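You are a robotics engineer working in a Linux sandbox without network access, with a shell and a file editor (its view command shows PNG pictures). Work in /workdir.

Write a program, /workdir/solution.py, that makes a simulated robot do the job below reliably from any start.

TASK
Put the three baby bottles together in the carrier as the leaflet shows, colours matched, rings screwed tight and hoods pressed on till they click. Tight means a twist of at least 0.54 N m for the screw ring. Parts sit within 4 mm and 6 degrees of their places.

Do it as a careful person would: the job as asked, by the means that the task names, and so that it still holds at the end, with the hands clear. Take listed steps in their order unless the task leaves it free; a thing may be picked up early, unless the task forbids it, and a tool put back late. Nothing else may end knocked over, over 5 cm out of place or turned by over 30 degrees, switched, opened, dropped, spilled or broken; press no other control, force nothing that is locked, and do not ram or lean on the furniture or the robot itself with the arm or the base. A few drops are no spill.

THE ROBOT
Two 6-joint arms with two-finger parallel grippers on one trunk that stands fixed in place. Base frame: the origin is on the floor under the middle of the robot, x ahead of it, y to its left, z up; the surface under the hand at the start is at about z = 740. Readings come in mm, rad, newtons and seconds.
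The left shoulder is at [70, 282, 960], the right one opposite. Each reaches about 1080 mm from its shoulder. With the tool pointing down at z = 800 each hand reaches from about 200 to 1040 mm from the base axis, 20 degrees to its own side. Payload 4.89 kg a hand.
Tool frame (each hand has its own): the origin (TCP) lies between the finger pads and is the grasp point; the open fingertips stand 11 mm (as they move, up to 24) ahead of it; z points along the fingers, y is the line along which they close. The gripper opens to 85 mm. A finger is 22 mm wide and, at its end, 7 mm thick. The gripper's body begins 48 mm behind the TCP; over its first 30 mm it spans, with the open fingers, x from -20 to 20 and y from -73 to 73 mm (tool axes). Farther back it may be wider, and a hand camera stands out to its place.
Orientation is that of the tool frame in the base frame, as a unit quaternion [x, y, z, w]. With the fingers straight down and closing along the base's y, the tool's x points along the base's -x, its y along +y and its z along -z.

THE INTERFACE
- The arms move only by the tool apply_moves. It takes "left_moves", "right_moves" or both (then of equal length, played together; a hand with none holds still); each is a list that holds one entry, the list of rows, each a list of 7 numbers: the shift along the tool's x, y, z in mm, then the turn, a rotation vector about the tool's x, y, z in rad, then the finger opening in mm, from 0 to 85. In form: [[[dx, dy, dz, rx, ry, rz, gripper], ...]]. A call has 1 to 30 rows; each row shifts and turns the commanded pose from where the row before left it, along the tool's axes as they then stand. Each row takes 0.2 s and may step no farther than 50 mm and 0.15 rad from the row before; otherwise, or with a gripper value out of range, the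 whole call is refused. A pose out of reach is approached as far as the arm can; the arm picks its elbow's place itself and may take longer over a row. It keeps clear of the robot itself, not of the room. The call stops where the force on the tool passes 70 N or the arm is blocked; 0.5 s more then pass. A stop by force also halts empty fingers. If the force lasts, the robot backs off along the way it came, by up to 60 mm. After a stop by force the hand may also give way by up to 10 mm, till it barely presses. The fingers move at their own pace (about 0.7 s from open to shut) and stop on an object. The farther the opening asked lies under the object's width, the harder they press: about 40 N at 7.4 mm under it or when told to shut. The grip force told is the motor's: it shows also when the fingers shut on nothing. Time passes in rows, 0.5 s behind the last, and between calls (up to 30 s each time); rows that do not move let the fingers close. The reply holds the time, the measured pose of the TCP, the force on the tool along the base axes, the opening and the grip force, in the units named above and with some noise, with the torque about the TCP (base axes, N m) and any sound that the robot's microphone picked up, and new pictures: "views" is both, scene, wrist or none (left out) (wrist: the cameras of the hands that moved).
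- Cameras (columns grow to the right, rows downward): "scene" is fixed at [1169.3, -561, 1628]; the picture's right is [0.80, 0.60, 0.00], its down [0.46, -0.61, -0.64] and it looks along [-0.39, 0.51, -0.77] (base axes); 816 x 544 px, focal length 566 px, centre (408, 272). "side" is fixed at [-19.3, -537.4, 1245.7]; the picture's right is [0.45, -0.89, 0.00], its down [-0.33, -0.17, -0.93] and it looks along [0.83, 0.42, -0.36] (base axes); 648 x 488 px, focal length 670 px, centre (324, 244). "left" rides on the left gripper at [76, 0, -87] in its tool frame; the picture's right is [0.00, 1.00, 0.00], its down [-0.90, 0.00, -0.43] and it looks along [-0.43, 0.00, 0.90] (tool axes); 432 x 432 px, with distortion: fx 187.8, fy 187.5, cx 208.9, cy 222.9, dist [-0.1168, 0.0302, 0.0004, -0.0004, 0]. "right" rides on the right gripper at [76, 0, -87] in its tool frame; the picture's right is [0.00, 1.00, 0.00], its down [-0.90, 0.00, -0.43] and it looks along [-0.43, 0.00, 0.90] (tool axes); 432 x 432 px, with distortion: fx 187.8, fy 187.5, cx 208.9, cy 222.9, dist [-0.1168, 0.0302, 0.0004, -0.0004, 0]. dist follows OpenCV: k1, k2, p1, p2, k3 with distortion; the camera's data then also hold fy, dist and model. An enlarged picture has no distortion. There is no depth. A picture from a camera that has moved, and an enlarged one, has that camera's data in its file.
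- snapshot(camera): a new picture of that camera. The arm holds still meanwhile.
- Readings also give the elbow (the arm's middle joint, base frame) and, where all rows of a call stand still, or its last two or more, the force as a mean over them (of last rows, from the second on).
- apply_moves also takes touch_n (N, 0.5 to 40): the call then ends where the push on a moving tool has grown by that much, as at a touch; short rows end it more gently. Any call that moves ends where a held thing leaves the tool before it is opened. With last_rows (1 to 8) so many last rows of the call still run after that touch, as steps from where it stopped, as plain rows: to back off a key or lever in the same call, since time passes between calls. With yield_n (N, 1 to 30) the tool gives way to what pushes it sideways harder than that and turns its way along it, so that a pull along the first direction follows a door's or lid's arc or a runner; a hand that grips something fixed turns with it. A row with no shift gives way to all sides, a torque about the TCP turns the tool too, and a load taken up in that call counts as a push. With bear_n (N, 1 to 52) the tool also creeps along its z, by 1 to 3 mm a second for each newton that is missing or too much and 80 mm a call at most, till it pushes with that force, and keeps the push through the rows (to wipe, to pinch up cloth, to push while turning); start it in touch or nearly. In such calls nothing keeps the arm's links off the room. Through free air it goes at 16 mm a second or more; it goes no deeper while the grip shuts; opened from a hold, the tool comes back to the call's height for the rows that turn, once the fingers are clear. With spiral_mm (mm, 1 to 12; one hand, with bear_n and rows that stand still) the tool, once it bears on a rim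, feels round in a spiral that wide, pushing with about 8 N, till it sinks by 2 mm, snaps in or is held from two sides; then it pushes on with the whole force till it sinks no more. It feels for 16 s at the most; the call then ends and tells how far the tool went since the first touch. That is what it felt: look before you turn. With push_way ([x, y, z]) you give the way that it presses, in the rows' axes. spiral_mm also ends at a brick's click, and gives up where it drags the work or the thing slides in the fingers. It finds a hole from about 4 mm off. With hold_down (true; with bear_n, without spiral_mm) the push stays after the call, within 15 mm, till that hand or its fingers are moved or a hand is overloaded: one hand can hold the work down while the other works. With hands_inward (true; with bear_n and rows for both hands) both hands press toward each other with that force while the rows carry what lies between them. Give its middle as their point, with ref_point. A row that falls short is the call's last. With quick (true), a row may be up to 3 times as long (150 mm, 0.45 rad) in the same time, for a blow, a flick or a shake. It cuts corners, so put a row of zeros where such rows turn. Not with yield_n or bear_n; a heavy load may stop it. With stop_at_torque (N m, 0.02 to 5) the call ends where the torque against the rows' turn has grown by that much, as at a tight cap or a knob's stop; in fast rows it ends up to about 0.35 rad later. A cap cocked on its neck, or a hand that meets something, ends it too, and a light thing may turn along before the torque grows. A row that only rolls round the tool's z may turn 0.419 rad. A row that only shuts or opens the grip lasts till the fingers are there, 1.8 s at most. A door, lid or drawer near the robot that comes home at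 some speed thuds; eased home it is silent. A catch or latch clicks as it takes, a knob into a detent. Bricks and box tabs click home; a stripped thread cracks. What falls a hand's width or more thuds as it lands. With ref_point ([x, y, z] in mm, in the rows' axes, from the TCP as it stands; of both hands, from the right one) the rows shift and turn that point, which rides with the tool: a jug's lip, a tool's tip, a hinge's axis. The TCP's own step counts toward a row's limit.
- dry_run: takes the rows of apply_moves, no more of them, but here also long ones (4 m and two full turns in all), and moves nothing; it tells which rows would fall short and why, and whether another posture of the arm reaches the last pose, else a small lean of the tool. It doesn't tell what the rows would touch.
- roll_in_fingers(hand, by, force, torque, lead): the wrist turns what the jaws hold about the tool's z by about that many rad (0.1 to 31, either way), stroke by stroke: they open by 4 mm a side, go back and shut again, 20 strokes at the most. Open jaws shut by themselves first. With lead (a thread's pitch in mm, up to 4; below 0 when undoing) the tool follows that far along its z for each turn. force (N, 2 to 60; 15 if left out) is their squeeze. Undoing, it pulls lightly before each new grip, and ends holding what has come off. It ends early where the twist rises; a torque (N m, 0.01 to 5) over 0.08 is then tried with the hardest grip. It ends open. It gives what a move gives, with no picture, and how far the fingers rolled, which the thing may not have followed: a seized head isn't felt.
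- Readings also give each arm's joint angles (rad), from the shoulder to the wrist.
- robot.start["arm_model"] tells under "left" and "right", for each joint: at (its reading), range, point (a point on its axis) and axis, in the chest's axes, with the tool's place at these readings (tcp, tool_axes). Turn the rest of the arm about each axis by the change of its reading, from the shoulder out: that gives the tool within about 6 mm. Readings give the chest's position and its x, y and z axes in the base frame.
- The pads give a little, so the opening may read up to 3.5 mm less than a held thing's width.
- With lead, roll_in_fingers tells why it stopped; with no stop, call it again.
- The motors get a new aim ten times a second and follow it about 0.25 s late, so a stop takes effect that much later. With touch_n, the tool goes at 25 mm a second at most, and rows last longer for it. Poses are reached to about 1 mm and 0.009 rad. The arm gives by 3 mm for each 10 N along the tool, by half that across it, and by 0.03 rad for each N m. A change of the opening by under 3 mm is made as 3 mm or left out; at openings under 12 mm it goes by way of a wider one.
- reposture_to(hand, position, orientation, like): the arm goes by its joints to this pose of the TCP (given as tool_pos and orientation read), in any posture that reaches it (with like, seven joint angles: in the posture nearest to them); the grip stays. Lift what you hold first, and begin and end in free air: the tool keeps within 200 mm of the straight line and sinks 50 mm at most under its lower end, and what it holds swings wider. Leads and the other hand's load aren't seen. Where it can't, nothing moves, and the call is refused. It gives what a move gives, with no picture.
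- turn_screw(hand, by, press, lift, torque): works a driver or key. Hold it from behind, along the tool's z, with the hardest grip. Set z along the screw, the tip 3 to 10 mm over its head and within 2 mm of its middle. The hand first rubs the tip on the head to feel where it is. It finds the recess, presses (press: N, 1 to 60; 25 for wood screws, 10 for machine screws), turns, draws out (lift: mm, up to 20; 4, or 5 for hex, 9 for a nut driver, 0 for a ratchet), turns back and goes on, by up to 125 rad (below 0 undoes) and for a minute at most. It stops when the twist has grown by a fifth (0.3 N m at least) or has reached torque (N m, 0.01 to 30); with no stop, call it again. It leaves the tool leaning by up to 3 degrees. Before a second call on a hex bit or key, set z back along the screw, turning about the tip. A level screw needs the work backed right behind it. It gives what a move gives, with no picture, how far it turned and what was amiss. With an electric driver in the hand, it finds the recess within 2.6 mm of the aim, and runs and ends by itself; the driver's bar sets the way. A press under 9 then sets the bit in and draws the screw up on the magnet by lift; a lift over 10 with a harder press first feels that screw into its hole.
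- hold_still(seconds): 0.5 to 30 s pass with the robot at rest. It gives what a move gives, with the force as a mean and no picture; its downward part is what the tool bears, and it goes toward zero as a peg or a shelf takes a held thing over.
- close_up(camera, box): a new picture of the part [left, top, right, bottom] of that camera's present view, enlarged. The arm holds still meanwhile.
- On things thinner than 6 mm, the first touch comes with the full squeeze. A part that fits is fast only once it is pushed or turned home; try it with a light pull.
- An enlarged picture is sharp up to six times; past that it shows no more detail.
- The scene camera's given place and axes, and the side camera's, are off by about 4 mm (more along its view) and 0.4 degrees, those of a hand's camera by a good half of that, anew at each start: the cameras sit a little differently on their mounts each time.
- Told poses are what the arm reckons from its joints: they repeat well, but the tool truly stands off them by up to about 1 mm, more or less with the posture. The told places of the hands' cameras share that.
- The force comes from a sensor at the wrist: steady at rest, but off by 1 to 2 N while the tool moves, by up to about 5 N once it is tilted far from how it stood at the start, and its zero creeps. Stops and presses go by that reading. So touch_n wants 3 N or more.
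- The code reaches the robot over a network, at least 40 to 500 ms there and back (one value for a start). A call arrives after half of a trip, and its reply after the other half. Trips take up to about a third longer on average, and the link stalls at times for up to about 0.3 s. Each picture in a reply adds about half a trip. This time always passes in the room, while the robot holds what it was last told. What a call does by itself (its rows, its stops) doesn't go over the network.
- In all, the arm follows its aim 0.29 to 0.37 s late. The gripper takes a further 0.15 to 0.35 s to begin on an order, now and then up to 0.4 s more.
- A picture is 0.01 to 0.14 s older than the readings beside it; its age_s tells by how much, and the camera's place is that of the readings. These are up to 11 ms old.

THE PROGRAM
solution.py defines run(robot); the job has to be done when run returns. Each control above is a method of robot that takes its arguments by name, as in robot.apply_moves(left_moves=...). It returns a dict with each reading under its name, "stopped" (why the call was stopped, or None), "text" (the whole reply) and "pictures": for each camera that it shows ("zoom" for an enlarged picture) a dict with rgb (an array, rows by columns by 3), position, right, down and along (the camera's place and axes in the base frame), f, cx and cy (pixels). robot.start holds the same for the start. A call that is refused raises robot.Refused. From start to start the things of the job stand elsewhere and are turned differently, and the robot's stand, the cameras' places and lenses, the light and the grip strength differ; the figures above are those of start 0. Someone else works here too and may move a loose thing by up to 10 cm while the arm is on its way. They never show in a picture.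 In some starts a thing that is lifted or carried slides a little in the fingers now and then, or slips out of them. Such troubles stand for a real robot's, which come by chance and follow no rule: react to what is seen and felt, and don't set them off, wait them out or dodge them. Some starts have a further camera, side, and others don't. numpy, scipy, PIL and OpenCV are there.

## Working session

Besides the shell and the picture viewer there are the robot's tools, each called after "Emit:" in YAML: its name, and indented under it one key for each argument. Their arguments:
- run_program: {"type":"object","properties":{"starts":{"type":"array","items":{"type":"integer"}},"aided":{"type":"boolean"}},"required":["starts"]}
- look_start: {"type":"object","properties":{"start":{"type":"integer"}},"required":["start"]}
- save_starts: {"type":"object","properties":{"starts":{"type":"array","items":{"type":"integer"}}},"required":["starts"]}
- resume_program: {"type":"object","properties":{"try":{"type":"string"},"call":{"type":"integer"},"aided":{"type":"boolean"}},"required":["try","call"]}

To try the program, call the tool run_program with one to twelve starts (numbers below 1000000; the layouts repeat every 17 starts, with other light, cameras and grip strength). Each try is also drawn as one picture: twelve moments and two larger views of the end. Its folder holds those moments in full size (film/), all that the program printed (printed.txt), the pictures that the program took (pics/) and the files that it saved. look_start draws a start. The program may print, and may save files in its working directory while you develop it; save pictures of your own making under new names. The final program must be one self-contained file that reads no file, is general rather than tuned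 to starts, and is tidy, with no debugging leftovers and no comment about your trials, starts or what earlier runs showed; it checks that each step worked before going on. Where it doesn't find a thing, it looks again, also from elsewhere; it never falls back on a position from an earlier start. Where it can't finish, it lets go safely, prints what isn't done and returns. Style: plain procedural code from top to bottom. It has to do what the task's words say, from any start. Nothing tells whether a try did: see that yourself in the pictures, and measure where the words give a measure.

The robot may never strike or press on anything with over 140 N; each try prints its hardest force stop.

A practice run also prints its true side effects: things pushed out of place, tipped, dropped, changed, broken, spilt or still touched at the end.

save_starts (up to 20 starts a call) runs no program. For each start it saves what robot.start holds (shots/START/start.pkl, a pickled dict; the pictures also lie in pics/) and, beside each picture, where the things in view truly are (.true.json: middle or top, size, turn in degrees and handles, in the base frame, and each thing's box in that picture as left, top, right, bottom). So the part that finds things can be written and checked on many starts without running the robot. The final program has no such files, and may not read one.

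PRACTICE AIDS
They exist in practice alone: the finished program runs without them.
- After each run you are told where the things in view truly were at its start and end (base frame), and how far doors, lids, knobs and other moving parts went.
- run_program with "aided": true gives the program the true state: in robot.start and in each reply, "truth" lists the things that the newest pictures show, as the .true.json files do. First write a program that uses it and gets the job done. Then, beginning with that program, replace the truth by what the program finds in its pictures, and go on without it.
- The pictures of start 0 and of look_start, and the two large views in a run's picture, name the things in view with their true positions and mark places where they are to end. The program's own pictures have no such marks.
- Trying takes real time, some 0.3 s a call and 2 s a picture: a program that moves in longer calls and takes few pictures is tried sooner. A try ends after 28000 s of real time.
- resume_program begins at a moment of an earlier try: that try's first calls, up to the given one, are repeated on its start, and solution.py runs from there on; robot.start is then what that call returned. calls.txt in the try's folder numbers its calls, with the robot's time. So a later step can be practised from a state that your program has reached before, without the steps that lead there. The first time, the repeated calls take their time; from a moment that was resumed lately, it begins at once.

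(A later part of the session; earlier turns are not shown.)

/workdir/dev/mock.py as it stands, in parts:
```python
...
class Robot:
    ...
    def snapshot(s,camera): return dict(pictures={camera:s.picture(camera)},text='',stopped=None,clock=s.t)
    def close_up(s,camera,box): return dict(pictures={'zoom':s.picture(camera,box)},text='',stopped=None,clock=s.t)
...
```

View /workdir/dev/a1.png

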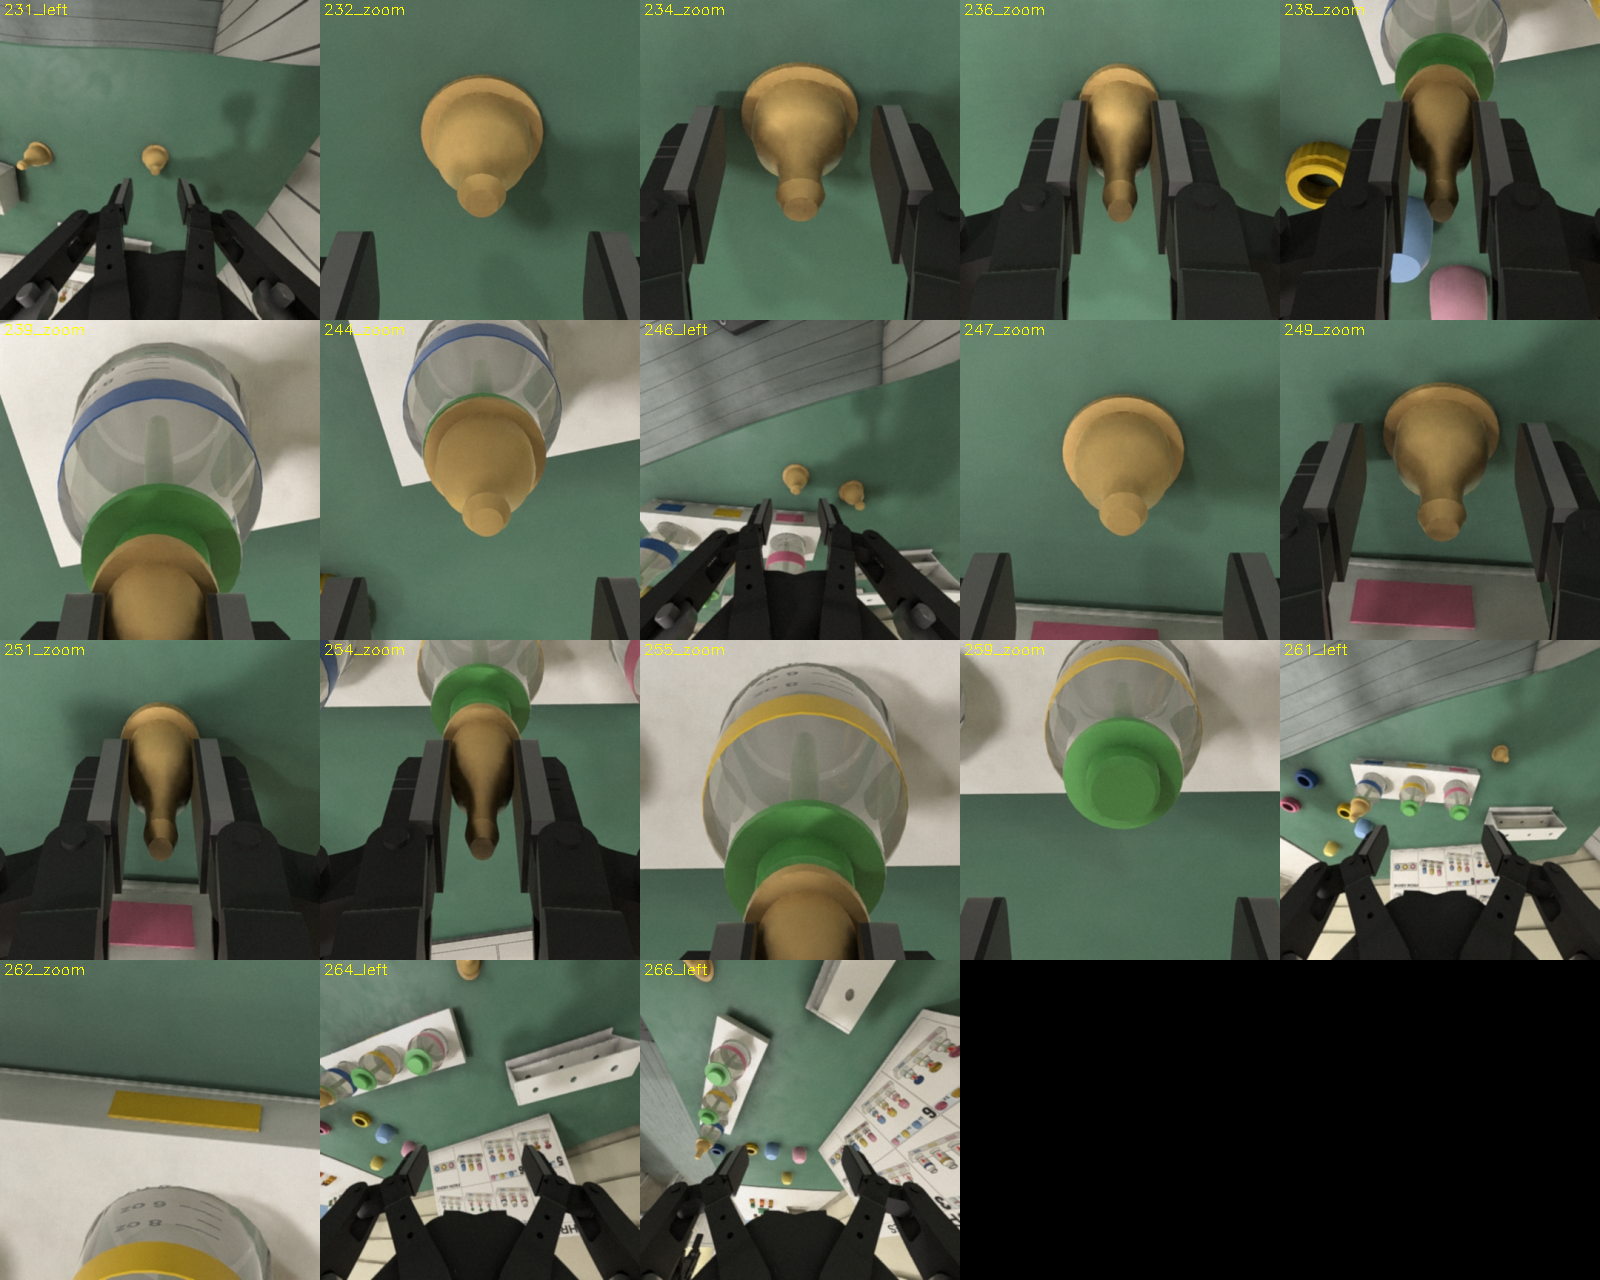

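View /workdir/dev/a2.png

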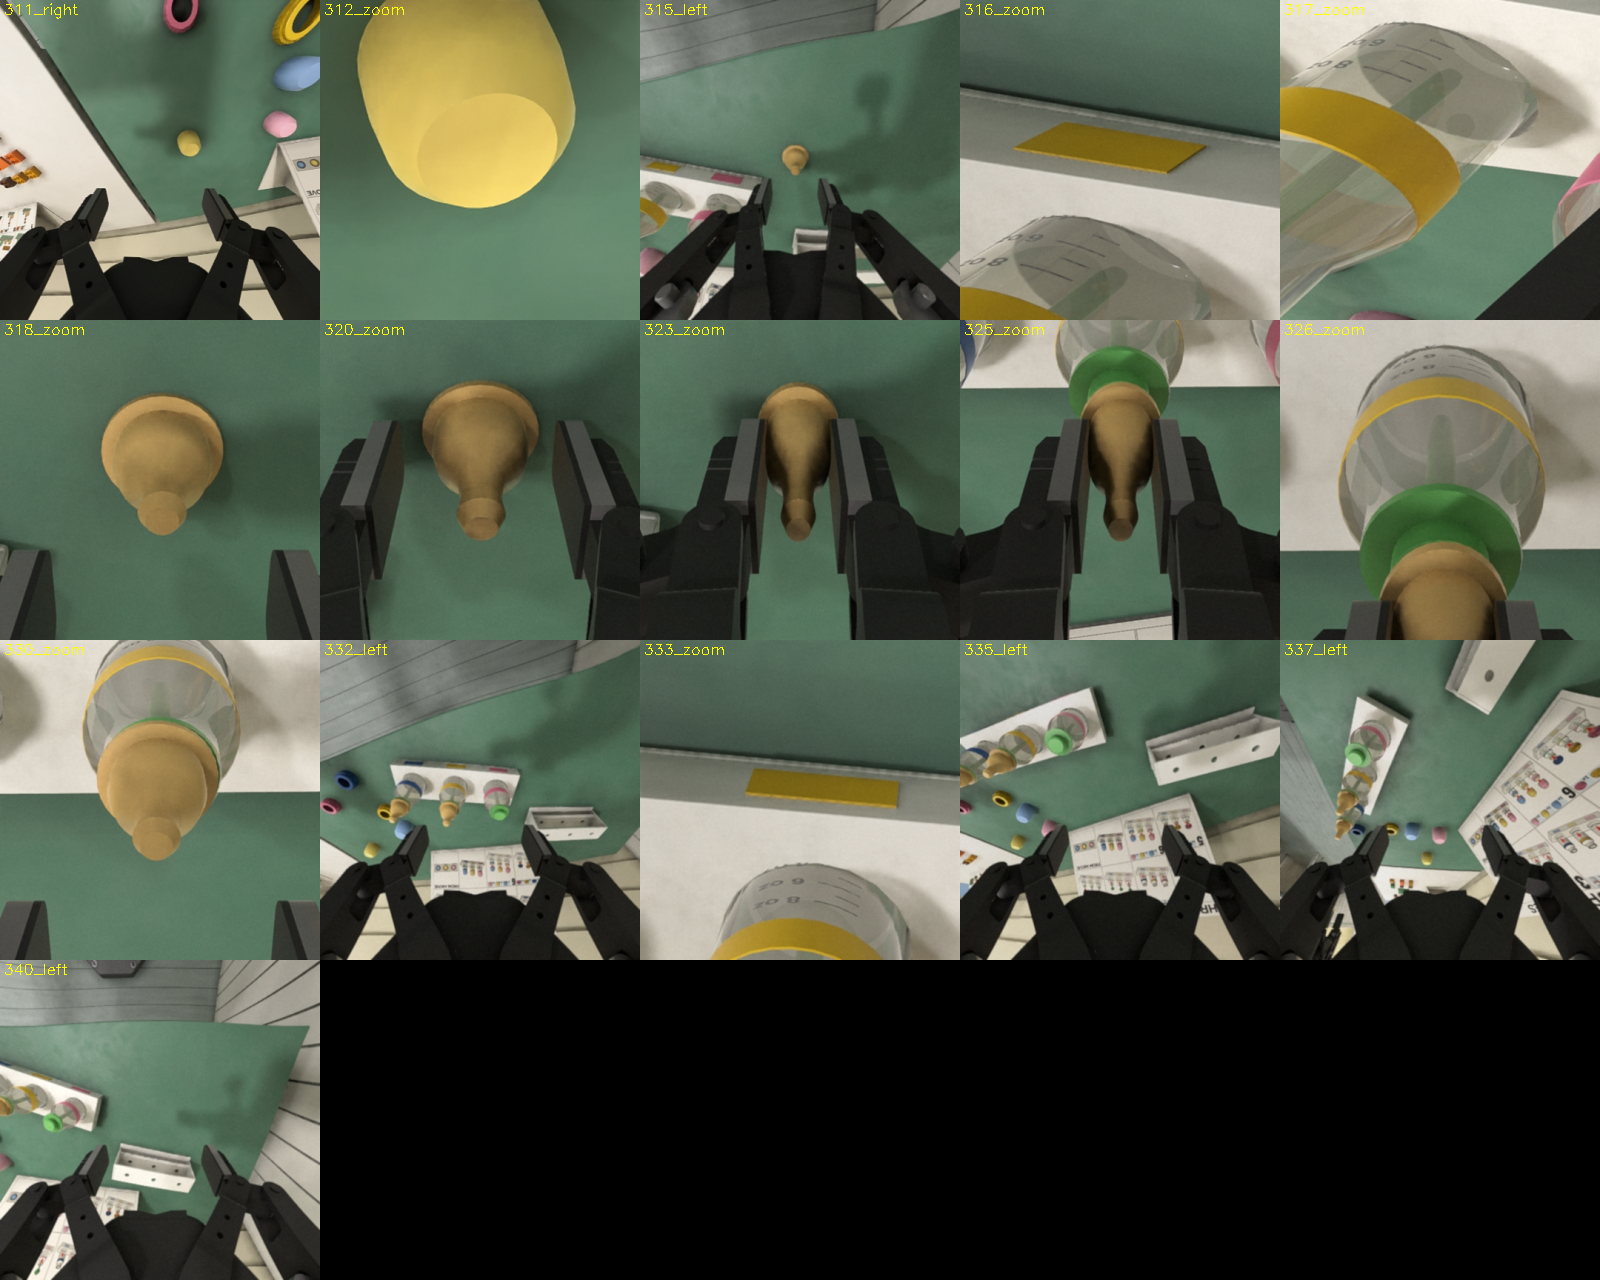

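```bash
cd /workdir && cat > dev/probe.py <<'EOF'
def run(robot):
    print(robot.start["text"][:1500])
    r = robot.snapshot(camera="left")
    for t in r.get("truth", []):
        if "teat" in str(t.get("name", "")) or "vent t" in str(t.get("name", "")):
            print(t)
    robot.close_up(camera="left", box=[130, 130, 290, 290])
    r = robot.snapshot(camera="scene")
    for t in r.get("truth", []):
        if "teat" in str(t.get("name", "")):
            print(t)
    print(robot.hold_still(seconds=1)["text"][:1500])
EOF
cp dev/probe.py solution.py; grep -n "teat" src/a_head.py; sed -n 1,200p src/c_move.py
```

```text
3:The left hand sets in the bottles, vents and teats; the right hand screws on the rings, while the
20:HANDLER = {"bottle": "left", "vent": "left", "teat": "left", "ring": "right", "hood": "right"}
39:    "teat": [(0, 0), (0, 17.5), (2, 17.5), (2, 14.2), (14.5, 12.8), (19.5, 10.3), (25, 5), (31.8, 5.2),
54:    "teat": [(17.5, 3), (14, 20), (6, 39)],
62:READY = {"bottle": 0, "vent": 11, "teat": 0, "ring": 0, "hood": 0}
63:SEATED = {"bottle": 6, "vent": 31, "teat": 109, "ring": 94.5, "hood": 109}
66:LEANS = {"bottle": [90, 55], "vent": [80, 55, 30], "teat": [110, 45], "ring": [90, 115, 180, 50], "hood": [93, 180]}
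74:    "teat": dict(depth=16, beyond=8, above=4.2, open=44, shut=14.5, width=(16, 30), tilts=range(0, 41, 5)),
83:SOFT_WIDTH = {"teat": 27.7, "hood": 47.3}  # unsqueezed, where the fingers take them
84:SLACK = {"bottle": 3, "vent": 9, "teat": 12, "ring": 9, "hood": 7}  # how far over its seat a part may come to bear
85:GUIDES = {"vent": ["bottle"], "teat": ["vent"], "ring": ["bottle", "teat"], "hood": ["bottle"]}  # what it must pass


# ---------------------------------------------------------------- moving

def call(name, **arguments):
    """Use a control of the robot and keep the newest value of every reading."""
    try:
        reply = getattr(state["robot"], name)(**arguments)
    except state["robot"].Refused as refusal:
        raise Trouble(f"the robot refused {name}: {refusal}") from refusal
    state["reply"] = {**state["reply"], **reply}
    state["heard"] += "".join(line for line in state["reply"]["text"].splitlines() if "heard" in line)
    return state["reply"]


def reading(hand, name):
    return state["reply"][hand + "_" + name]


def tool_pose(hand):
    return np.array(reading(hand, "tool_pos"), float), Rotation.from_quat(reading(hand, "orientation")).as_matrix()


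def orientation(heading, tilt=0.0):
    """Fingers down and closing across the heading, then swung forward by the tilt."""
    return Rotation.from_euler("ZY", [heading, -tilt], degrees=True).as_matrix() @ np.diag([-1.0, 1.0, -1.0])


def play(hand, poses, **options):
    """Step the hand through poses, one row each, from the first one on.  Returns whether it was stopped."""
    rows = [[*(a.T @ (q - p)), *Rotation.from_matrix(a.T @ b).as_rotvec(), state["opening"][hand]]
            for (p, a), (q, b) in zip(poses, poses[1:])]
    for first in range(0, len(rows), 30):
        moves = {hand + "_moves": [np.array(rows[first:first + 30], float).tolist()]}
        reply = call("apply_moves", **moves, **options)
        if reply["stopped"] or "out of reach" in reply["text"]:
            return True
    return False


def leg(start, goal, pace=1.0):
    """The poses of a straight, eased way to a (position, orientation) goal."""
    shift, turn = goal[0] - start[0], Rotation.from_matrix(start[1].T @ goal[1]).as_rotvec()
    count = int(max(np.linalg.norm(shift) / 30, np.linalg.norm(turn) / 0.09) / pace) + 2
    shares = (1 - np.cos(np.linspace(0, np.pi, count + 1)[1:])) / 2
    return [(start[0] + share * shift, start[1] @ turn_matrix(share * turn)) for share in shares]


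def travel(hand, *goals, pace=1.0):
    """Go through the goals, as many of them in one call as it takes.  Returns whether the hand was stopped."""
    poses = [tool_pose(hand)]
    for goal in goals:
        more = leg(poses[-1], goal, pace)
        if len(poses) > 1 and len(poses) + len(more) > 30:
            if play(hand, poses):
                return True
            poses = poses[-1:]
        poses += more
    return play(hand, poses + poses[-1:])


def feel_down(hand, position, axes, step=5.0):
    """Line up over a pose and go down to it, or until something is touched.  Returns whether it was."""
    start = tool_pose(hand)
    heights = np.linspace(start[0][2], position[2], int(np.ceil(abs(start[0][2] - position[2]) / step)) + 1)
    down = [(np.append(position[:2], z), axes) for z in heights]
    return play(hand, [start] + leg(start, down[0], pace=0.2) + down[1:], touch_n=5.0)


def bear_down(hand, force):
    """Options for a call in which the hand pushes straight down with a force."""
    return dict(bear_n=force, push_way=(tool_pose(hand)[1].T @ -UP).tolist())


def rise(hand, distance, opening=None):
    """Go straight up; if an opening is given, first open the fingers that far, and off what they grip."""
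    start = tool_pose(hand)
    if opening:
        gripping = reading(hand, "grasp_force") > 1.0
        state["opening"][hand] = min(max(opening, gripping * reading(hand, "finger_gap") + 8), 85)
    play(hand, [start] * (3 if opening else 1) + leg(start, (start[0] + UP * distance, start[1])))


def twisted(start, centre, angle, step):
    """The poses of a clockwise turn about the upright line through centre that follows the thread."""
    poses = []
    for turned in np.linspace(0, angle, int(np.ceil(abs(angle) / step)) + 1):
        turn = turn_matrix(-UP * turned)
        poses.append((centre + turn @ (start[0] - centre) - UP * THREAD_PITCH * turned / (2 * np.pi), turn @ start[1]))
    return poses


def set_fingers(hand, opening):
    """Open or shut the fingers and return their gap.  A soft part that gives way can end a call early."""
    state["opening"][hand] = opening
    for _ in range(3):
        if not play(hand, [tool_pose(hand)] * 3):
            break
    return reading(hand, "finger_gap")
```

Emit:
resume_program:
  try: "041_start5007"
  call: 221
  aided: true

```text
start 5007: the program ran to its end; ended at 357 s after 4 calls; force stops 0; side effects: bp teat is still touched; picture: runs/042_start5007/film.png
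truly, at the start (base frame, mm): bottle carrier middle [847.0, -54.0, 757.0], turned -118.0 degrees; vented bottle middle [796.0, 237.0, 790.0], turned -98.0 degrees; vent tube middle [973.0, 279.0, 795.0], turned -105.0 degrees; latex teat middle [740.0, 315.0, 759.0], turned -128.0 degrees; vented bottle middle [853.0, 142.0, 790.0], turned -95.0 degrees; vent tube middle [956.0, 216.0, 795.0], turned -105.0 degrees; latex teat middle [698.0, 83.0, 759.0], turned -54.0 degrees; vented bottle middle [823.0, 331.0, 790.0], turned -59.0 degrees; vent tube middle [940.0, 153.0, 795.0], turned -105.0 degrees; latex teat middle [743.0, 153.0, 759.0], turned -89.0 degrees; screw ring middle [730.0, -435.0, 750.0], turned -76.0 degrees; bottle hood middle [967.0, -270.0, 763.0], turned -116.0 degrees; screw ring middle [798.0, -276.0, 750.0], turned -98.0 degrees; bottle hood middle [951.0, -471.0, 763.0], turned -106.0 degrees; screw ring middle [676.0, -307.0, 750.0], turned -83.0 degrees; bottle hood middle [872.0, -261.0, 763.0], turned -76.0 degrees
truly, at the end (base frame, mm): bottle carrier middle [758.0, -41.0, 757.0], turned -111.0 degrees; vented bottle middle [790.0, 42.0, 796.0], turned -112.0 degrees; vent tube middle [789.0, 42.0, 815.0], turned 152.0 degrees; latex teat middle [725.0, -125.0, 868.0], turned -164.0 degrees; vented bottle middle [757.0, -41.0, 796.0], turned -109.0 degrees; vent tube middle [756.0, -41.0, 815.0], turned -122.0 degrees; latex teat middle [754.0, -41.0, 879.0], turned -61.0 degrees; vented bottle middle [726.0, -126.0, 796.0], turned -97.0 degrees; vent tube middle [725.0, -125.0, 815.0], turned -134.0 degrees; latex teat middle [743.0, 153.0, 759.0], turned -89.0 degrees; screw ring middle [730.0, -435.0, 750.0], turned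 -76.0 degrees; bottle hood middle [967.0, -270.0, 763.0], turned -116.0 degrees; screw ring middle [798.0, -276.0, 750.0], turned -98.0 degrees; bottle hood middle [951.0, -471.0, 763.0], turned -106.0 degrees; screw ring middle [676.0, -307.0, 750.0], turned -83.0 degrees; bottle hood middle [872.0, -261.0, 763.0], turned -76.0 degrees
ap: 85.1
right_grasp_force: 0.0
right_joint angles: [-0.188, 0.293, 0.0, 1.6, 1.892, 1.573, -0.187]
right_elbow: [181.9, -436.0, 1366.9]
left joints allow a turn about the tool's z of: [2.967, -2.967]
chest position: [-0.1, 0.0, 960.0]
chest axes: [[1.0, 0.0, 0.0], [0.0, 1.0, 0.0], [0.0, 0.0, 1.0]]
stopped in row 9 (left hand): the force on the tool changed by as much as was asked; the commanded pose now lies on the row's line, as far along as the tool got
{'name': 'vent tube', 'centre': [789.0, 42.0, 815.0], 'size': [35.0, 35.0, 88.0], 'yaw': 152.0, 'tilt': 0, 'foot_top_z': [771.0, 859.0]}
{'name': 'latex teat', 'centre': [725.0, -125.0, 868.0], 'size': [35.0, 35.0, 39.0], 'yaw': -164.0, 'tilt': 0, 'foot_top_z': [849.0, 888.0]}
{'name': 'vent tube', 'centre': [756.0, -41.0, 815.0], 'size': [35.0, 35.0, 88.0], 'yaw': -122.0, 'tilt': 0, 'foot_top_z': [771.0, 859.0]}
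{'name': 'latex teat', 'centre': [754.0, -41.0, 879.0], 'size': [35.0, 35.0, 39.0], 'yaw': -61.0, 'tilt': 0, 'foot_top_z': [859.0, 898.0]}
{'name': 'vent tube', 'centre': [725.0, -125.0, 815.0], 'size': [35.0, 35.0, 88.0], 'yaw': -134.0, 'tilt': 0, 'foot_top_z': [771.0, 859.0]}
{'name': 'latex teat', 'centre': [743.0, 153.0, 759.0], 'size': [35.0, 35.0, 39.0], 'yaw': -89.0, 'tilt': 0, 'foot_top_z': [740.0, 779.0]}
{'name': 'latex teat', 'centre': [725.0, -125.0, 868.0], 'size': [35.0, 35.0, 39.0], 'yaw': -164.0, 'tilt': 0, 'foot_top_z': [849.0, 888.0]}
{'name': 'latex teat', 'centre': [754.0, -41.0, 879.0], 'size': [35.0, 35.0, 39.0], 'yaw': -61.0, 'tilt': 0, 'foot_top_z': [859.0, 898.0]}
{'name': 'latex teat', 'centre': [743.0, 153.0, 759.0], 'size': [35.0, 35.0, 39.0], 'yaw': -89.0, 'tilt': 0, 'foot_top_z': [740.0, 779.0]}
clock: 356.6
left_tool_pos: [752.6, -40.5, 888.5]
left_orientation: [0.188, 0.981, -0.004, 0.043]
left_force: [-0.4, -0.7, 0.0]
left_mean force: [-0.59, -0.57, 0.16]
left_ft_torque: [0.11, -0.07, 0.01]
left_finger_gap: 19.2
left_grasp_force: 24.3
left_joint angles: [0.428, 0.873, 0.0, 0.988, 1.944, 1.581, 0.049]
left_elbow: [353.1, 278.9, 1232.9]
right_tool_pos: [668.9, -400.1, 1001.0]
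right_orientation: [0.0, 1.0, -0.001, 0.0]
right_force: [0.1, 0.2, 0.5]
right_mean force: [0.27, 0.18, 0.4]
right_ft_torque: [-0.01, 0.02, -0.01]
right_finger_gap: 85.1
right_grasp_force: 0.0
right_joint angles: [-0.188, 0.293, 0.0, 1.6, 1.892, 1.573, -0.187]
right_elbow: [181.9, -436.0, 1366.9]
chest position: [-0.1, 0.0, 960.0]
chest axes: [[1.0, 0.0, 0.0], [0.0, 1.0, 0.0], [0.0, 0.0, 1.0]]
```

Emit:
resume_program:
  try: "041_start5007"
  call: 222
  aided: true

```text
start 5007: the program ran to its end; ended at 359 s after 4 calls; force stops 0; side effects: bp teat on the floor; picture: runs/043_start5007/film.png
truly, at the start (base frame, mm): bottle carrier middle [847.0, -54.0, 757.0], turned -118.0 degrees; vented bottle middle [796.0, 237.0, 790.0], turned -98.0 degrees; vent tube middle [973.0, 279.0, 795.0], turned -105.0 degrees; latex teat middle [740.0, 315.0, 759.0], turned -128.0 degrees; vented bottle middle [853.0, 142.0, 790.0], turned -95.0 degrees; vent tube middle [956.0, 216.0, 795.0], turned -105.0 degrees; latex teat middle [698.0, 83.0, 759.0], turned -54.0 degrees; vented bottle middle [823.0, 331.0, 790.0], turned -59.0 degrees; vent tube middle [940.0, 153.0, 795.0], turned -105.0 degrees; latex teat middle [743.0, 153.0, 759.0], turned -89.0 degrees; screw ring middle [730.0, -435.0, 750.0], turned -76.0 degrees; bottle hood middle [967.0, -270.0, 763.0], turned -116.0 degrees; screw ring middle [798.0, -276.0, 750.0], turned -98.0 degrees; bottle hood middle [951.0, -471.0, 763.0], turned -106.0 degrees; screw ring middle [676.0, -307.0, 750.0], turned -83.0 degrees; bottle hood middle [872.0, -261.0, 763.0], turned -76.0 degrees
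truly, at the end (base frame, mm): bottle carrier middle [758.0, -41.0, 757.0], turned -111.0 degrees; vented bottle middle [790.0, 42.0, 796.0], turned -112.0 degrees; vent tube middle [789.0, 42.0, 815.0], turned 152.0 degrees; latex teat middle [725.0, -125.0, 868.0], turned -164.0 degrees; vented bottle middle [757.0, -41.0, 796.0], turned -109.0 degrees; vent tube middle [756.0, -41.0, 815.0], turned -122.0 degrees; latex teat middle [768.0, -300.0, 19.0], turned -99.0 degrees; vented bottle middle [726.0, -126.0, 796.0], turned -97.0 degrees; vent tube middle [725.0, -125.0, 815.0], turned -134.0 degrees; latex teat middle [743.0, 153.0, 759.0], turned -89.0 degrees; screw ring middle [730.0, -435.0, 750.0], turned -76.0 degrees; bottle hood middle [967.0, -270.0, 763.0], turned -116.0 degrees; screw ring middle [798.0, -276.0, 750.0], turned -98.0 degrees; bottle hood middle [951.0, -471.0, 763.0], turned -106.0 degrees; screw ring middle [676.0, -307.0, 750.0], turned -83.0 degrees; bottle hood middle [872.0, -261.0, 763.0], turned -76.0 degrees
1001.0]
right_orientation: [0.0, 1.0, -0.001, 0.0]
right_force: [0.1, 0.3, 0.3]
right_ft_torque: [-0.03, 0.03, -0.01]
right_finger_gap: 85.1
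right_grasp_force: 0.0
right_joint angles: [-0.188, 0.293, 0.0, 1.6, 1.892, 1.573, -0.187]
right_elbow: [181.9, -436.0, 1366.9]
left joints allow a turn about the tool's z of: [2.967, -2.967]
chest position: [-0.1, 0.0, 960.0]
chest axes: [[1.0, 0.0, 0.0], [0.0, 1.0, 0.0], [0.0, 0.0, 1.0]]
heard: thud, thud, thud, thud
{'name': 'vent tube', 'centre': [789.0, 42.0, 815.0], 'size': [35.0, 35.0, 88.0], 'yaw': 152.0, 'tilt': 0, 'foot_top_z': [771.0, 859.0]}
{'name': 'latex teat', 'centre': [725.0, -125.0, 868.0], 'size': [35.0, 35.0, 39.0], 'yaw': -164.0, 'tilt': 0, 'foot_top_z': [849.0, 888.0]}
{'name': 'vent tube', 'centre': [756.0, -41.0, 815.0], 'size': [35.0, 35.0, 88.0], 'yaw': -122.0, 'tilt': 0, 'foot_top_z': [771.0, 859.0]}
{'name': 'latex teat', 'centre': [685.0, -74.0, 143.0], 'size': [35.0, 35.0, 39.0], 'yaw': 0.0, 'tilt': 28, 'foot_top_z': [117.0, 168.0]}
{'name': 'vent tube', 'centre': [725.0, -125.0, 815.0], 'size': [35.0, 35.0, 88.0], 'yaw': -134.0, 'tilt': 0, 'foot_top_z': [771.0, 859.0]}
{'name': 'latex teat', 'centre': [743.0, 153.0, 759.0], 'size': [35.0, 35.0, 39.0], 'yaw': -89.0, 'tilt': 0, 'foot_top_z': [740.0, 779.0]}
{'name': 'latex teat', 'centre': [725.0, -125.0, 868.0], 'size': [35.0, 35.0, 39.0], 'yaw': -164.0, 'tilt': 0, 'foot_top_z': [849.0, 888.0]}
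{'name': 'latex teat', 'centre': [800.0, -108.0, 44.0], 'size': [35.0, 35.0, 39.0], 'yaw': 16.0, 'tilt': 109, 'foot_top_z': [14.0, 74.0]}
{'name': 'latex teat', 'centre': [743.0, 153.0, 759.0], 'size': [35.0, 35.0, 39.0], 'yaw': -89.0, 'tilt': 0, 'foot_top_z': [740.0, 779.0]}
clock: 358.7
left_tool_pos: [752.9, -40.5, 942.9]
left_orientation: [0.187, 0.981, -0.009, 0.042]
left_force: [-0.4, -1.2, -0.5]
left_mean force: [-0.36, -1.2, -0.47]
left_ft_torque: [0.15, -0.06, 0.01]
left_finger_gap: 44.5
left_grasp_force: 0.0
left_joint angles: [0.426, 0.834, 0.0, 0.915, 1.834, 1.573, 0.047]
left_elbow: [344.1, 283.9, 1245.1]
right_tool_pos: [668.9, -400.1, 1001.0]
right_orientation: [0.0, 1.0, -0.001, 0.0]
right_force: [0.2, 0.3, 0.2]
right_mean force: [0.28, 0.16, 0.38]
right_ft_torque: [-0.02, 0.04, -0.01]
right_finger_gap: 85.1
right_grasp_force: 0.0
right_joint angles: [-0.188, 0.293, 0.0, 1.6, 1.892, 1.573, -0.187]
right_elbow: [181.9, -436.0, 1366.9]
chest position: [-0.1, 0.0, 960.0]
chest axes: [[1.0, 0.0, 0.0], [0.0, 1.0, 0.0], [0.0, 0.0, 1.0]]
```

```bash
cd /workdir && cat src/a_head.py; cat dev/build.sh; cat dev/hooks.py 2>/dev/null | head -120; ls dev
```

```text
"""Put three baby bottles together in their carrier.

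The left hand sets in the bottles, vents and teats; the right hand screws on the rings, while the
left one holds the bottle, and presses on the hoods.  Everything is found with the hand cameras.
Lengths are in mm, forces in N, and headings and tilts in degrees.
"""
from functools import partial
from itertools import product

import cv2
import numpy as np
from scipy.optimize import least_squares
from scipy.spatial.transform import Rotation

TABLE_Z = 740.0
TABLE_FRONT = 618.0
TABLE_RGB = np.array([0.73, 1.0, 0.84])
UP = np.array([0.0, 0.0, 1.0])
COLOURS = ("pink", "yellow", "blue")
HANDLER = {"bottle": "left", "vent": "left", "teat": "left", "ring": "right", "hood": "right"}
OTHER = {"left": "right", "right": "left"}

# Lowest hue, highest hue and least saturation of each colour, after white balance.
HUES = {
    "pink": (310, 378, 0.10),
    "latex": (18, 62, 0.24),
    "yellow": (40, 75, 0.30),
    "green": (85, 132, 0.26),
    "table": (134, 178, 0.16),
    "blue": (186, 240, 0.14),
}

# The coloured surface of each part as (height above its foot, radius).  Of the clear bottle only
# the band shows, of a vent in a holder only the head; the carrier's "radius" scales its rectangle.
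PROFILES = {
    "bottle": [(56, 26.4), (69.5, 26.3)],
    "vent": [(63.6, 0), (63.6, 10), (67.3, 13.3), (74.3, 13.3), (74.3, 17.3), (77.5, 17.4), (77.5, 10.5),
             (86, 10.3), (87.2, 9.3), (87.2, 0)],
    "teat": [(0, 0), (0, 17.5), (2, 17.5), (2, 14.2), (14.5, 12.8), (19.5, 10.3), (25, 5), (31.8, 5.2),
             (33, 6), (37.3, 4.1), (37.3, 0)],
    "ring": [(0, 0), (0, 24.7), (13.3, 24.7), (13.3, 22), (19, 22), (20.4, 21), (20.4, 0)],
    "hood": [(0, 0), (0, 24.5), (18, 24.3), (34.7, 22.5), (45, 16.1), (45, 0)],
    "carrier": [(0, 0), (0, 1), (34, 1), (34, 0)],
}
PROFILES["whole vent"] = [(0, 0), (0, 4), (63.6, 4)] + PROFILES["vent"][1:]
CARRIER_HALF = np.array([135.0, 42.0])
OBLONGS = {"carrier": CARRIER_HALF, "rack": np.array([98.0, 25.0])}
WELL_PITCH = 90.0

# The room that each thing takes up, as stacked discs (radius, top above its foot) round its axis or its oblong.
BULK = {
    "bottle": [(26.5, 78), (17.5, 100)],
    "vent": [(17.5, 78), (10.5, 88)],
    "teat": [(17.5, 3), (14, 20), (6, 39)],
    "ring": [(25, 21)],
    "hood": [(24.5, 46)],
    "carrier": [(0, 34)],
    "rack": [(11, 4), (2, 77)],
}

# Height of each part's foot over the table: as it lies ready, and in the finished bottle.
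READY = {"bottle": 0, "vent": 11, "teat": 0, "ring": 0, "hood": 0}
SEATED = {"bottle": 6, "vent": 31, "teat": 109, "ring": 94.5, "hood": 109}

# How far from upright each part comes to rest when it has fallen, and how far from its foot a long one's weight lies.
LEANS = {"bottle": [90, 55], "vent": [80, 55, 30], "teat": [110, 45], "ring": [90, 115, 180, 50], "hood": [93, 180]}
BALANCE = {"bottle": 42, "vent": 70}

# How each part is held.  The part's axis crosses the tool's axis at "depth", the fingertips reach
# "beyond" that and stay "above" its foot; the fingers go from "open" to "shut" and stop at "width".
GRIPS = {
    "bottle": dict(depth=15, beyond=8.6, above=82.6, open=48, shut=25, width=(31, 39), tilts=range(10, 41, 5)),
    "vent": dict(depth=15, beyond=8.6, above=70, open=46, shut=27, width=(31, 38), tilts=range(20, 56, 5)),
    "teat": dict(depth=16, beyond=8, above=4.2, open=44, shut=14.5, width=(16, 30), tilts=range(0, 41, 5)),
    "ring": dict(depth=13.4, beyond=8, above=4, open=62, shut=40, width=(45, 52), tilts=range(0, 26, 5)),
    "hood": dict(depth=16, beyond=7, above=17, open=64, shut=36, width=(39, 50), tilts=range(0, 36, 5)),
    "body": dict(depth=8, beyond=13, above=38, open=68, shut=40, width=(47, 55), tilts=[58]),
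    "tube": dict(depth=20, beyond=4, above=31, open=20, shut=3, width=(4.5, 12), tilts=[60, 90, 115, 135]),
    "tube's end": dict(depth=20, beyond=4, above=12, open=20, shut=3, width=(4.5, 12), tilts=[70, 90, 115]),
    "sweep": dict(depth=20, beyond=4, above=0, open=0, tilts=[0, 25, 45]),
}

SOFT_WIDTH = {"teat": 27.7, "hood": 47.3}  # unsqueezed, where the fingers take them
SLACK = {"bottle": 3, "vent": 9, "teat": 12, "ring": 9, "hood": 7}  # how far over its seat a part may come to bear
GUIDES = {"vent": ["bottle"], "teat": ["vent"], "ring": ["bottle", "teat"], "hood": ["bottle"]}  # what it must pass
NUDGES = [(0, 0), (1.8, 0), (-1.8, 0), (0, 1.8), (0, -1.8), (3.4, 0), (-3.4, 0)]  # ahead and aside, to clear a rim

THREAD_PITCH = 4.0
TIGHT = 0.72  # N m, with some margin over the twist that counts as tight
WELL_REACH = {"left": 985.0, "right": 872.0}  # how far from its base each arm can work at a well
WRIST_MAX_Y = 420.0  # the wall on the left
MARGIN = 1.5  # how far the hand's outline stays from other things, unless a part cannot be had that way
NO_WAY = 1000.0  # the cost of a grip that has no room or is out of reach
CARRY_Z = TABLE_Z + 205
LOOK_Z = TABLE_Z + 225

# Places (x, y, heading, tilt) to look from.  The first three also serve to calibrate the camera.
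VANTAGES = {
    "left": [(770, 220, 0, 0), (770, 220, -65, 0), (770, 220, 65, 0), (900, 220, 0, 25), (700, 20, -15, 15),
             (700, 300, 15, 15), (860, 80, -35, 20), (880, 360, 25, 25), (895, 40, -80, 20)],
    "right": [(790, -340, 0, 0), (790, -340, -65, 0), (790, -340, 65, 0), (700, -110, 10, 15), (890, -330, 0, 15),
              (700, -480, -10, 15), (860, -130, 35, 15), (860, -520, -20, 15), (900, -100, 80, 15)],
}
PARKED = {"left": np.array([660.0, 320.0, 1000.0]), "right": np.array([670.0, -400.0, 1000.0])}

# A grid of cells over the table top.
CELL = 4.0
GRID = np.dstack(np.mgrid[560:1200:CELL, -680:560:CELL])

state = {}


class Trouble(Exception):
    """A step did not go as it should."""
cd /workdir; cat src/[a-z]_*.py > dev/clean.py; cat dev/clean.py dev/hooks.py > dev/hooked.py


# ======== development hooks
import pickle as _pk, sys as _sys, time as _time, traceback as _tb
_log=open('log.txt','w'); _meta=[]; _G=globals(); _run=run; _truth={}
np.set_printoptions(precision=1,suppress=True,linewidth=220)
def _n(): return getattr(state['robot'],'_n',0)
def _say(*a): print(f"[{_n()} {state['reply']['clock']:.0f}]",*a,file=_log,flush=True)
def _nm(a): return f"{a['colour']}-{a['kind']}" if isinstance(a,dict) and 'kind' in a else ('' if isinstance(a,(dict,tuple,list)) or callable(a) else str(np.round(a,1) if isinstance(a,(float,np.ndarray)) else a))
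def _trace(name):
    f=_G[name]
    def g(*a,**k):
        _say('>',name,*map(_nm,a))
        try: return f(*a,**k)
        except Trouble as e:
            if not hasattr(e,'said'): _say('!!! TROUBLE',e); e.said=1
            raise
    _G[name]=g
for _x in 'calibrate find_carrier draw_carrier_near set_aside sweep_out fit_part tighten close_on put_down put_hood_on make_room pick_up'.split():
    if _x in _G: _trace(_x)
_call=call
def call(name,**a):
    r=_call(name,**a)
    if name=='apply_moves':
        h='left' if 'left_moves' in a else 'right'; o={k:v for k,v in a.items() if 'moves' not in k and k!='push_way'}
        ex=[l for l in r['text'].split('\n') if l and not l.startswith(('left_','right_','clock','chest','left joints','right joints'))]
        _say('  ',h[0],len(a[h+'_moves'][0]),o or '',np.array(r[h+'_tool_pos']),'F',np.array(r[h+'_force']),'Tz',r[h+'_ft_torque'][2],'gap',r[h+'_finger_gap'],r[h+'_grasp_force'],' | '.join(ex).split('; the commanded')[0].replace('the force on the tool changed by as much as was asked','touch')[:200])
        if r['stopped'] and 'left the tool' in r['stopped'] and state['held'][h]:
            t=state['held'][h]; _say('!!! SLIP',t and _nm(t),t and held_pose(h)); robot=state['robot']
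            if hasattr(robot,'hold_still') and 'truth' in r:
                T=robot.snapshot(camera='scene')['truth']
                _say('!!! NOW',[(x['name'],x['centre'],x['tilt']) for x in T if t and x['name'].endswith({'vent':'tube'}.get(t['kind'],t['kind']))])
    elif 'truth' in r: _truth['now']=r['truth']
    return r
_mv=make_view
def make_view(hand,picture,tool,gap):
    v=_mv(hand,picture,tool,gap); v['n']=_n()
    _meta.append(dict(n=_n(),hand=hand,tool=tool,gap=gap,mount=state['mount'][hand],gains=state['gains'][hand],cam={k:x for k,x in picture.items() if k!='rgb'},fits=[],truth=_truth.get('now')))
    return v
_fp=fit_pose
def fit_pose(view,thing,guess,doubt,*a):
    p,s=_fp(view,thing,guess,doubt,*a); who=_sys._getframe(1).f_code.co_name
    if who not in('detect','<lambda>','<listcomp>','<genexpr>'):
        if who=='look_at': who=_sys._getframe(2).f_code.co_name
        T=[t for t in _truth.get('now') or [] if thing['kind'] in t['name'].replace('vented','').replace('bottle ','')]
        err=''
        if T:
            mid=placed(UP*BULK[thing['kind']][-1][1]/2,p); t=min(T,key=lambda t:np.linalg.norm(t['centre']-mid)); err=f"err {mid-t['centre']} tilt {t['tilt']}"
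        _say('    fit',who,_nm(thing),f'sup {s:.2f}',p[:3],'d',(p-guess)*[1,1,1,57,57,57],err)
        [m for m in _meta if m['n']==view['n']][-1]['fits'].append((thing['kind'],thing['colour'],guess,doubt,p,s))
    return p,s
def run(robot):
    t=_time.process_time()
    try: _run(robot)
    except BaseException as e:
        _say('CRASH',_tb.format_exc()); print('CRASH',repr(e)[:200])
    _say('END cpu',_time.process_time()-t,{h:m*[1,1,1,57,57,57] for h,m in state['mount'].items()}); _pk.dump(_meta,open('meta.pkl','wb'))
_dumps={}
def _dump():
    _dumps[_n()]=_pk.dumps({k:v for k,v in state.items() if k not in('robot','reply','wide','bare')}|{'bare':np.packbits(state['bare'])}); _pk.dump(_dumps,open('states.pkl','wb'))
def _dumping(name):
    f=_G[name]
    def g(*a,**k): _dump(); return f(*a,**k)
    _G[name]=g
for _x in('fit_part','tighten'): _dumping(_x)
a.png
a1.png
a2.png
b.png
badtest.py
bench.py
bias.py
build.sh
clean.py
col.py
colours.py
drops.py
e1.py
e2.py
e3.py
e4.py
e5.py
e6.py
e7.py
e8.py
e9.py
ed.py
exp_head.py
geo.py
hooked.py
hooks.py
jug.sh
juggle.py
lib0.py
m0.png
m1.png
m2.png
mk.py
mock.py
mockslip.py
mont.py
noway.py
only.py
orth.py
ov.py
plan.py
plantest.py
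probe.py
reach.py
rel.py
replay.py
resume.py
ringoff.py
seg.sh
sheet2.py
slid.py
sol_016.py
src_v1
src_v2
src_v3
src_v4
src_v5
src_v6
st.py
stat.py
t1.py
t2.py
t3.py
t4.py
t5.py
tab.py
torture.py
truth.py
v1.py
v2.py
wall.py
wb.py
```

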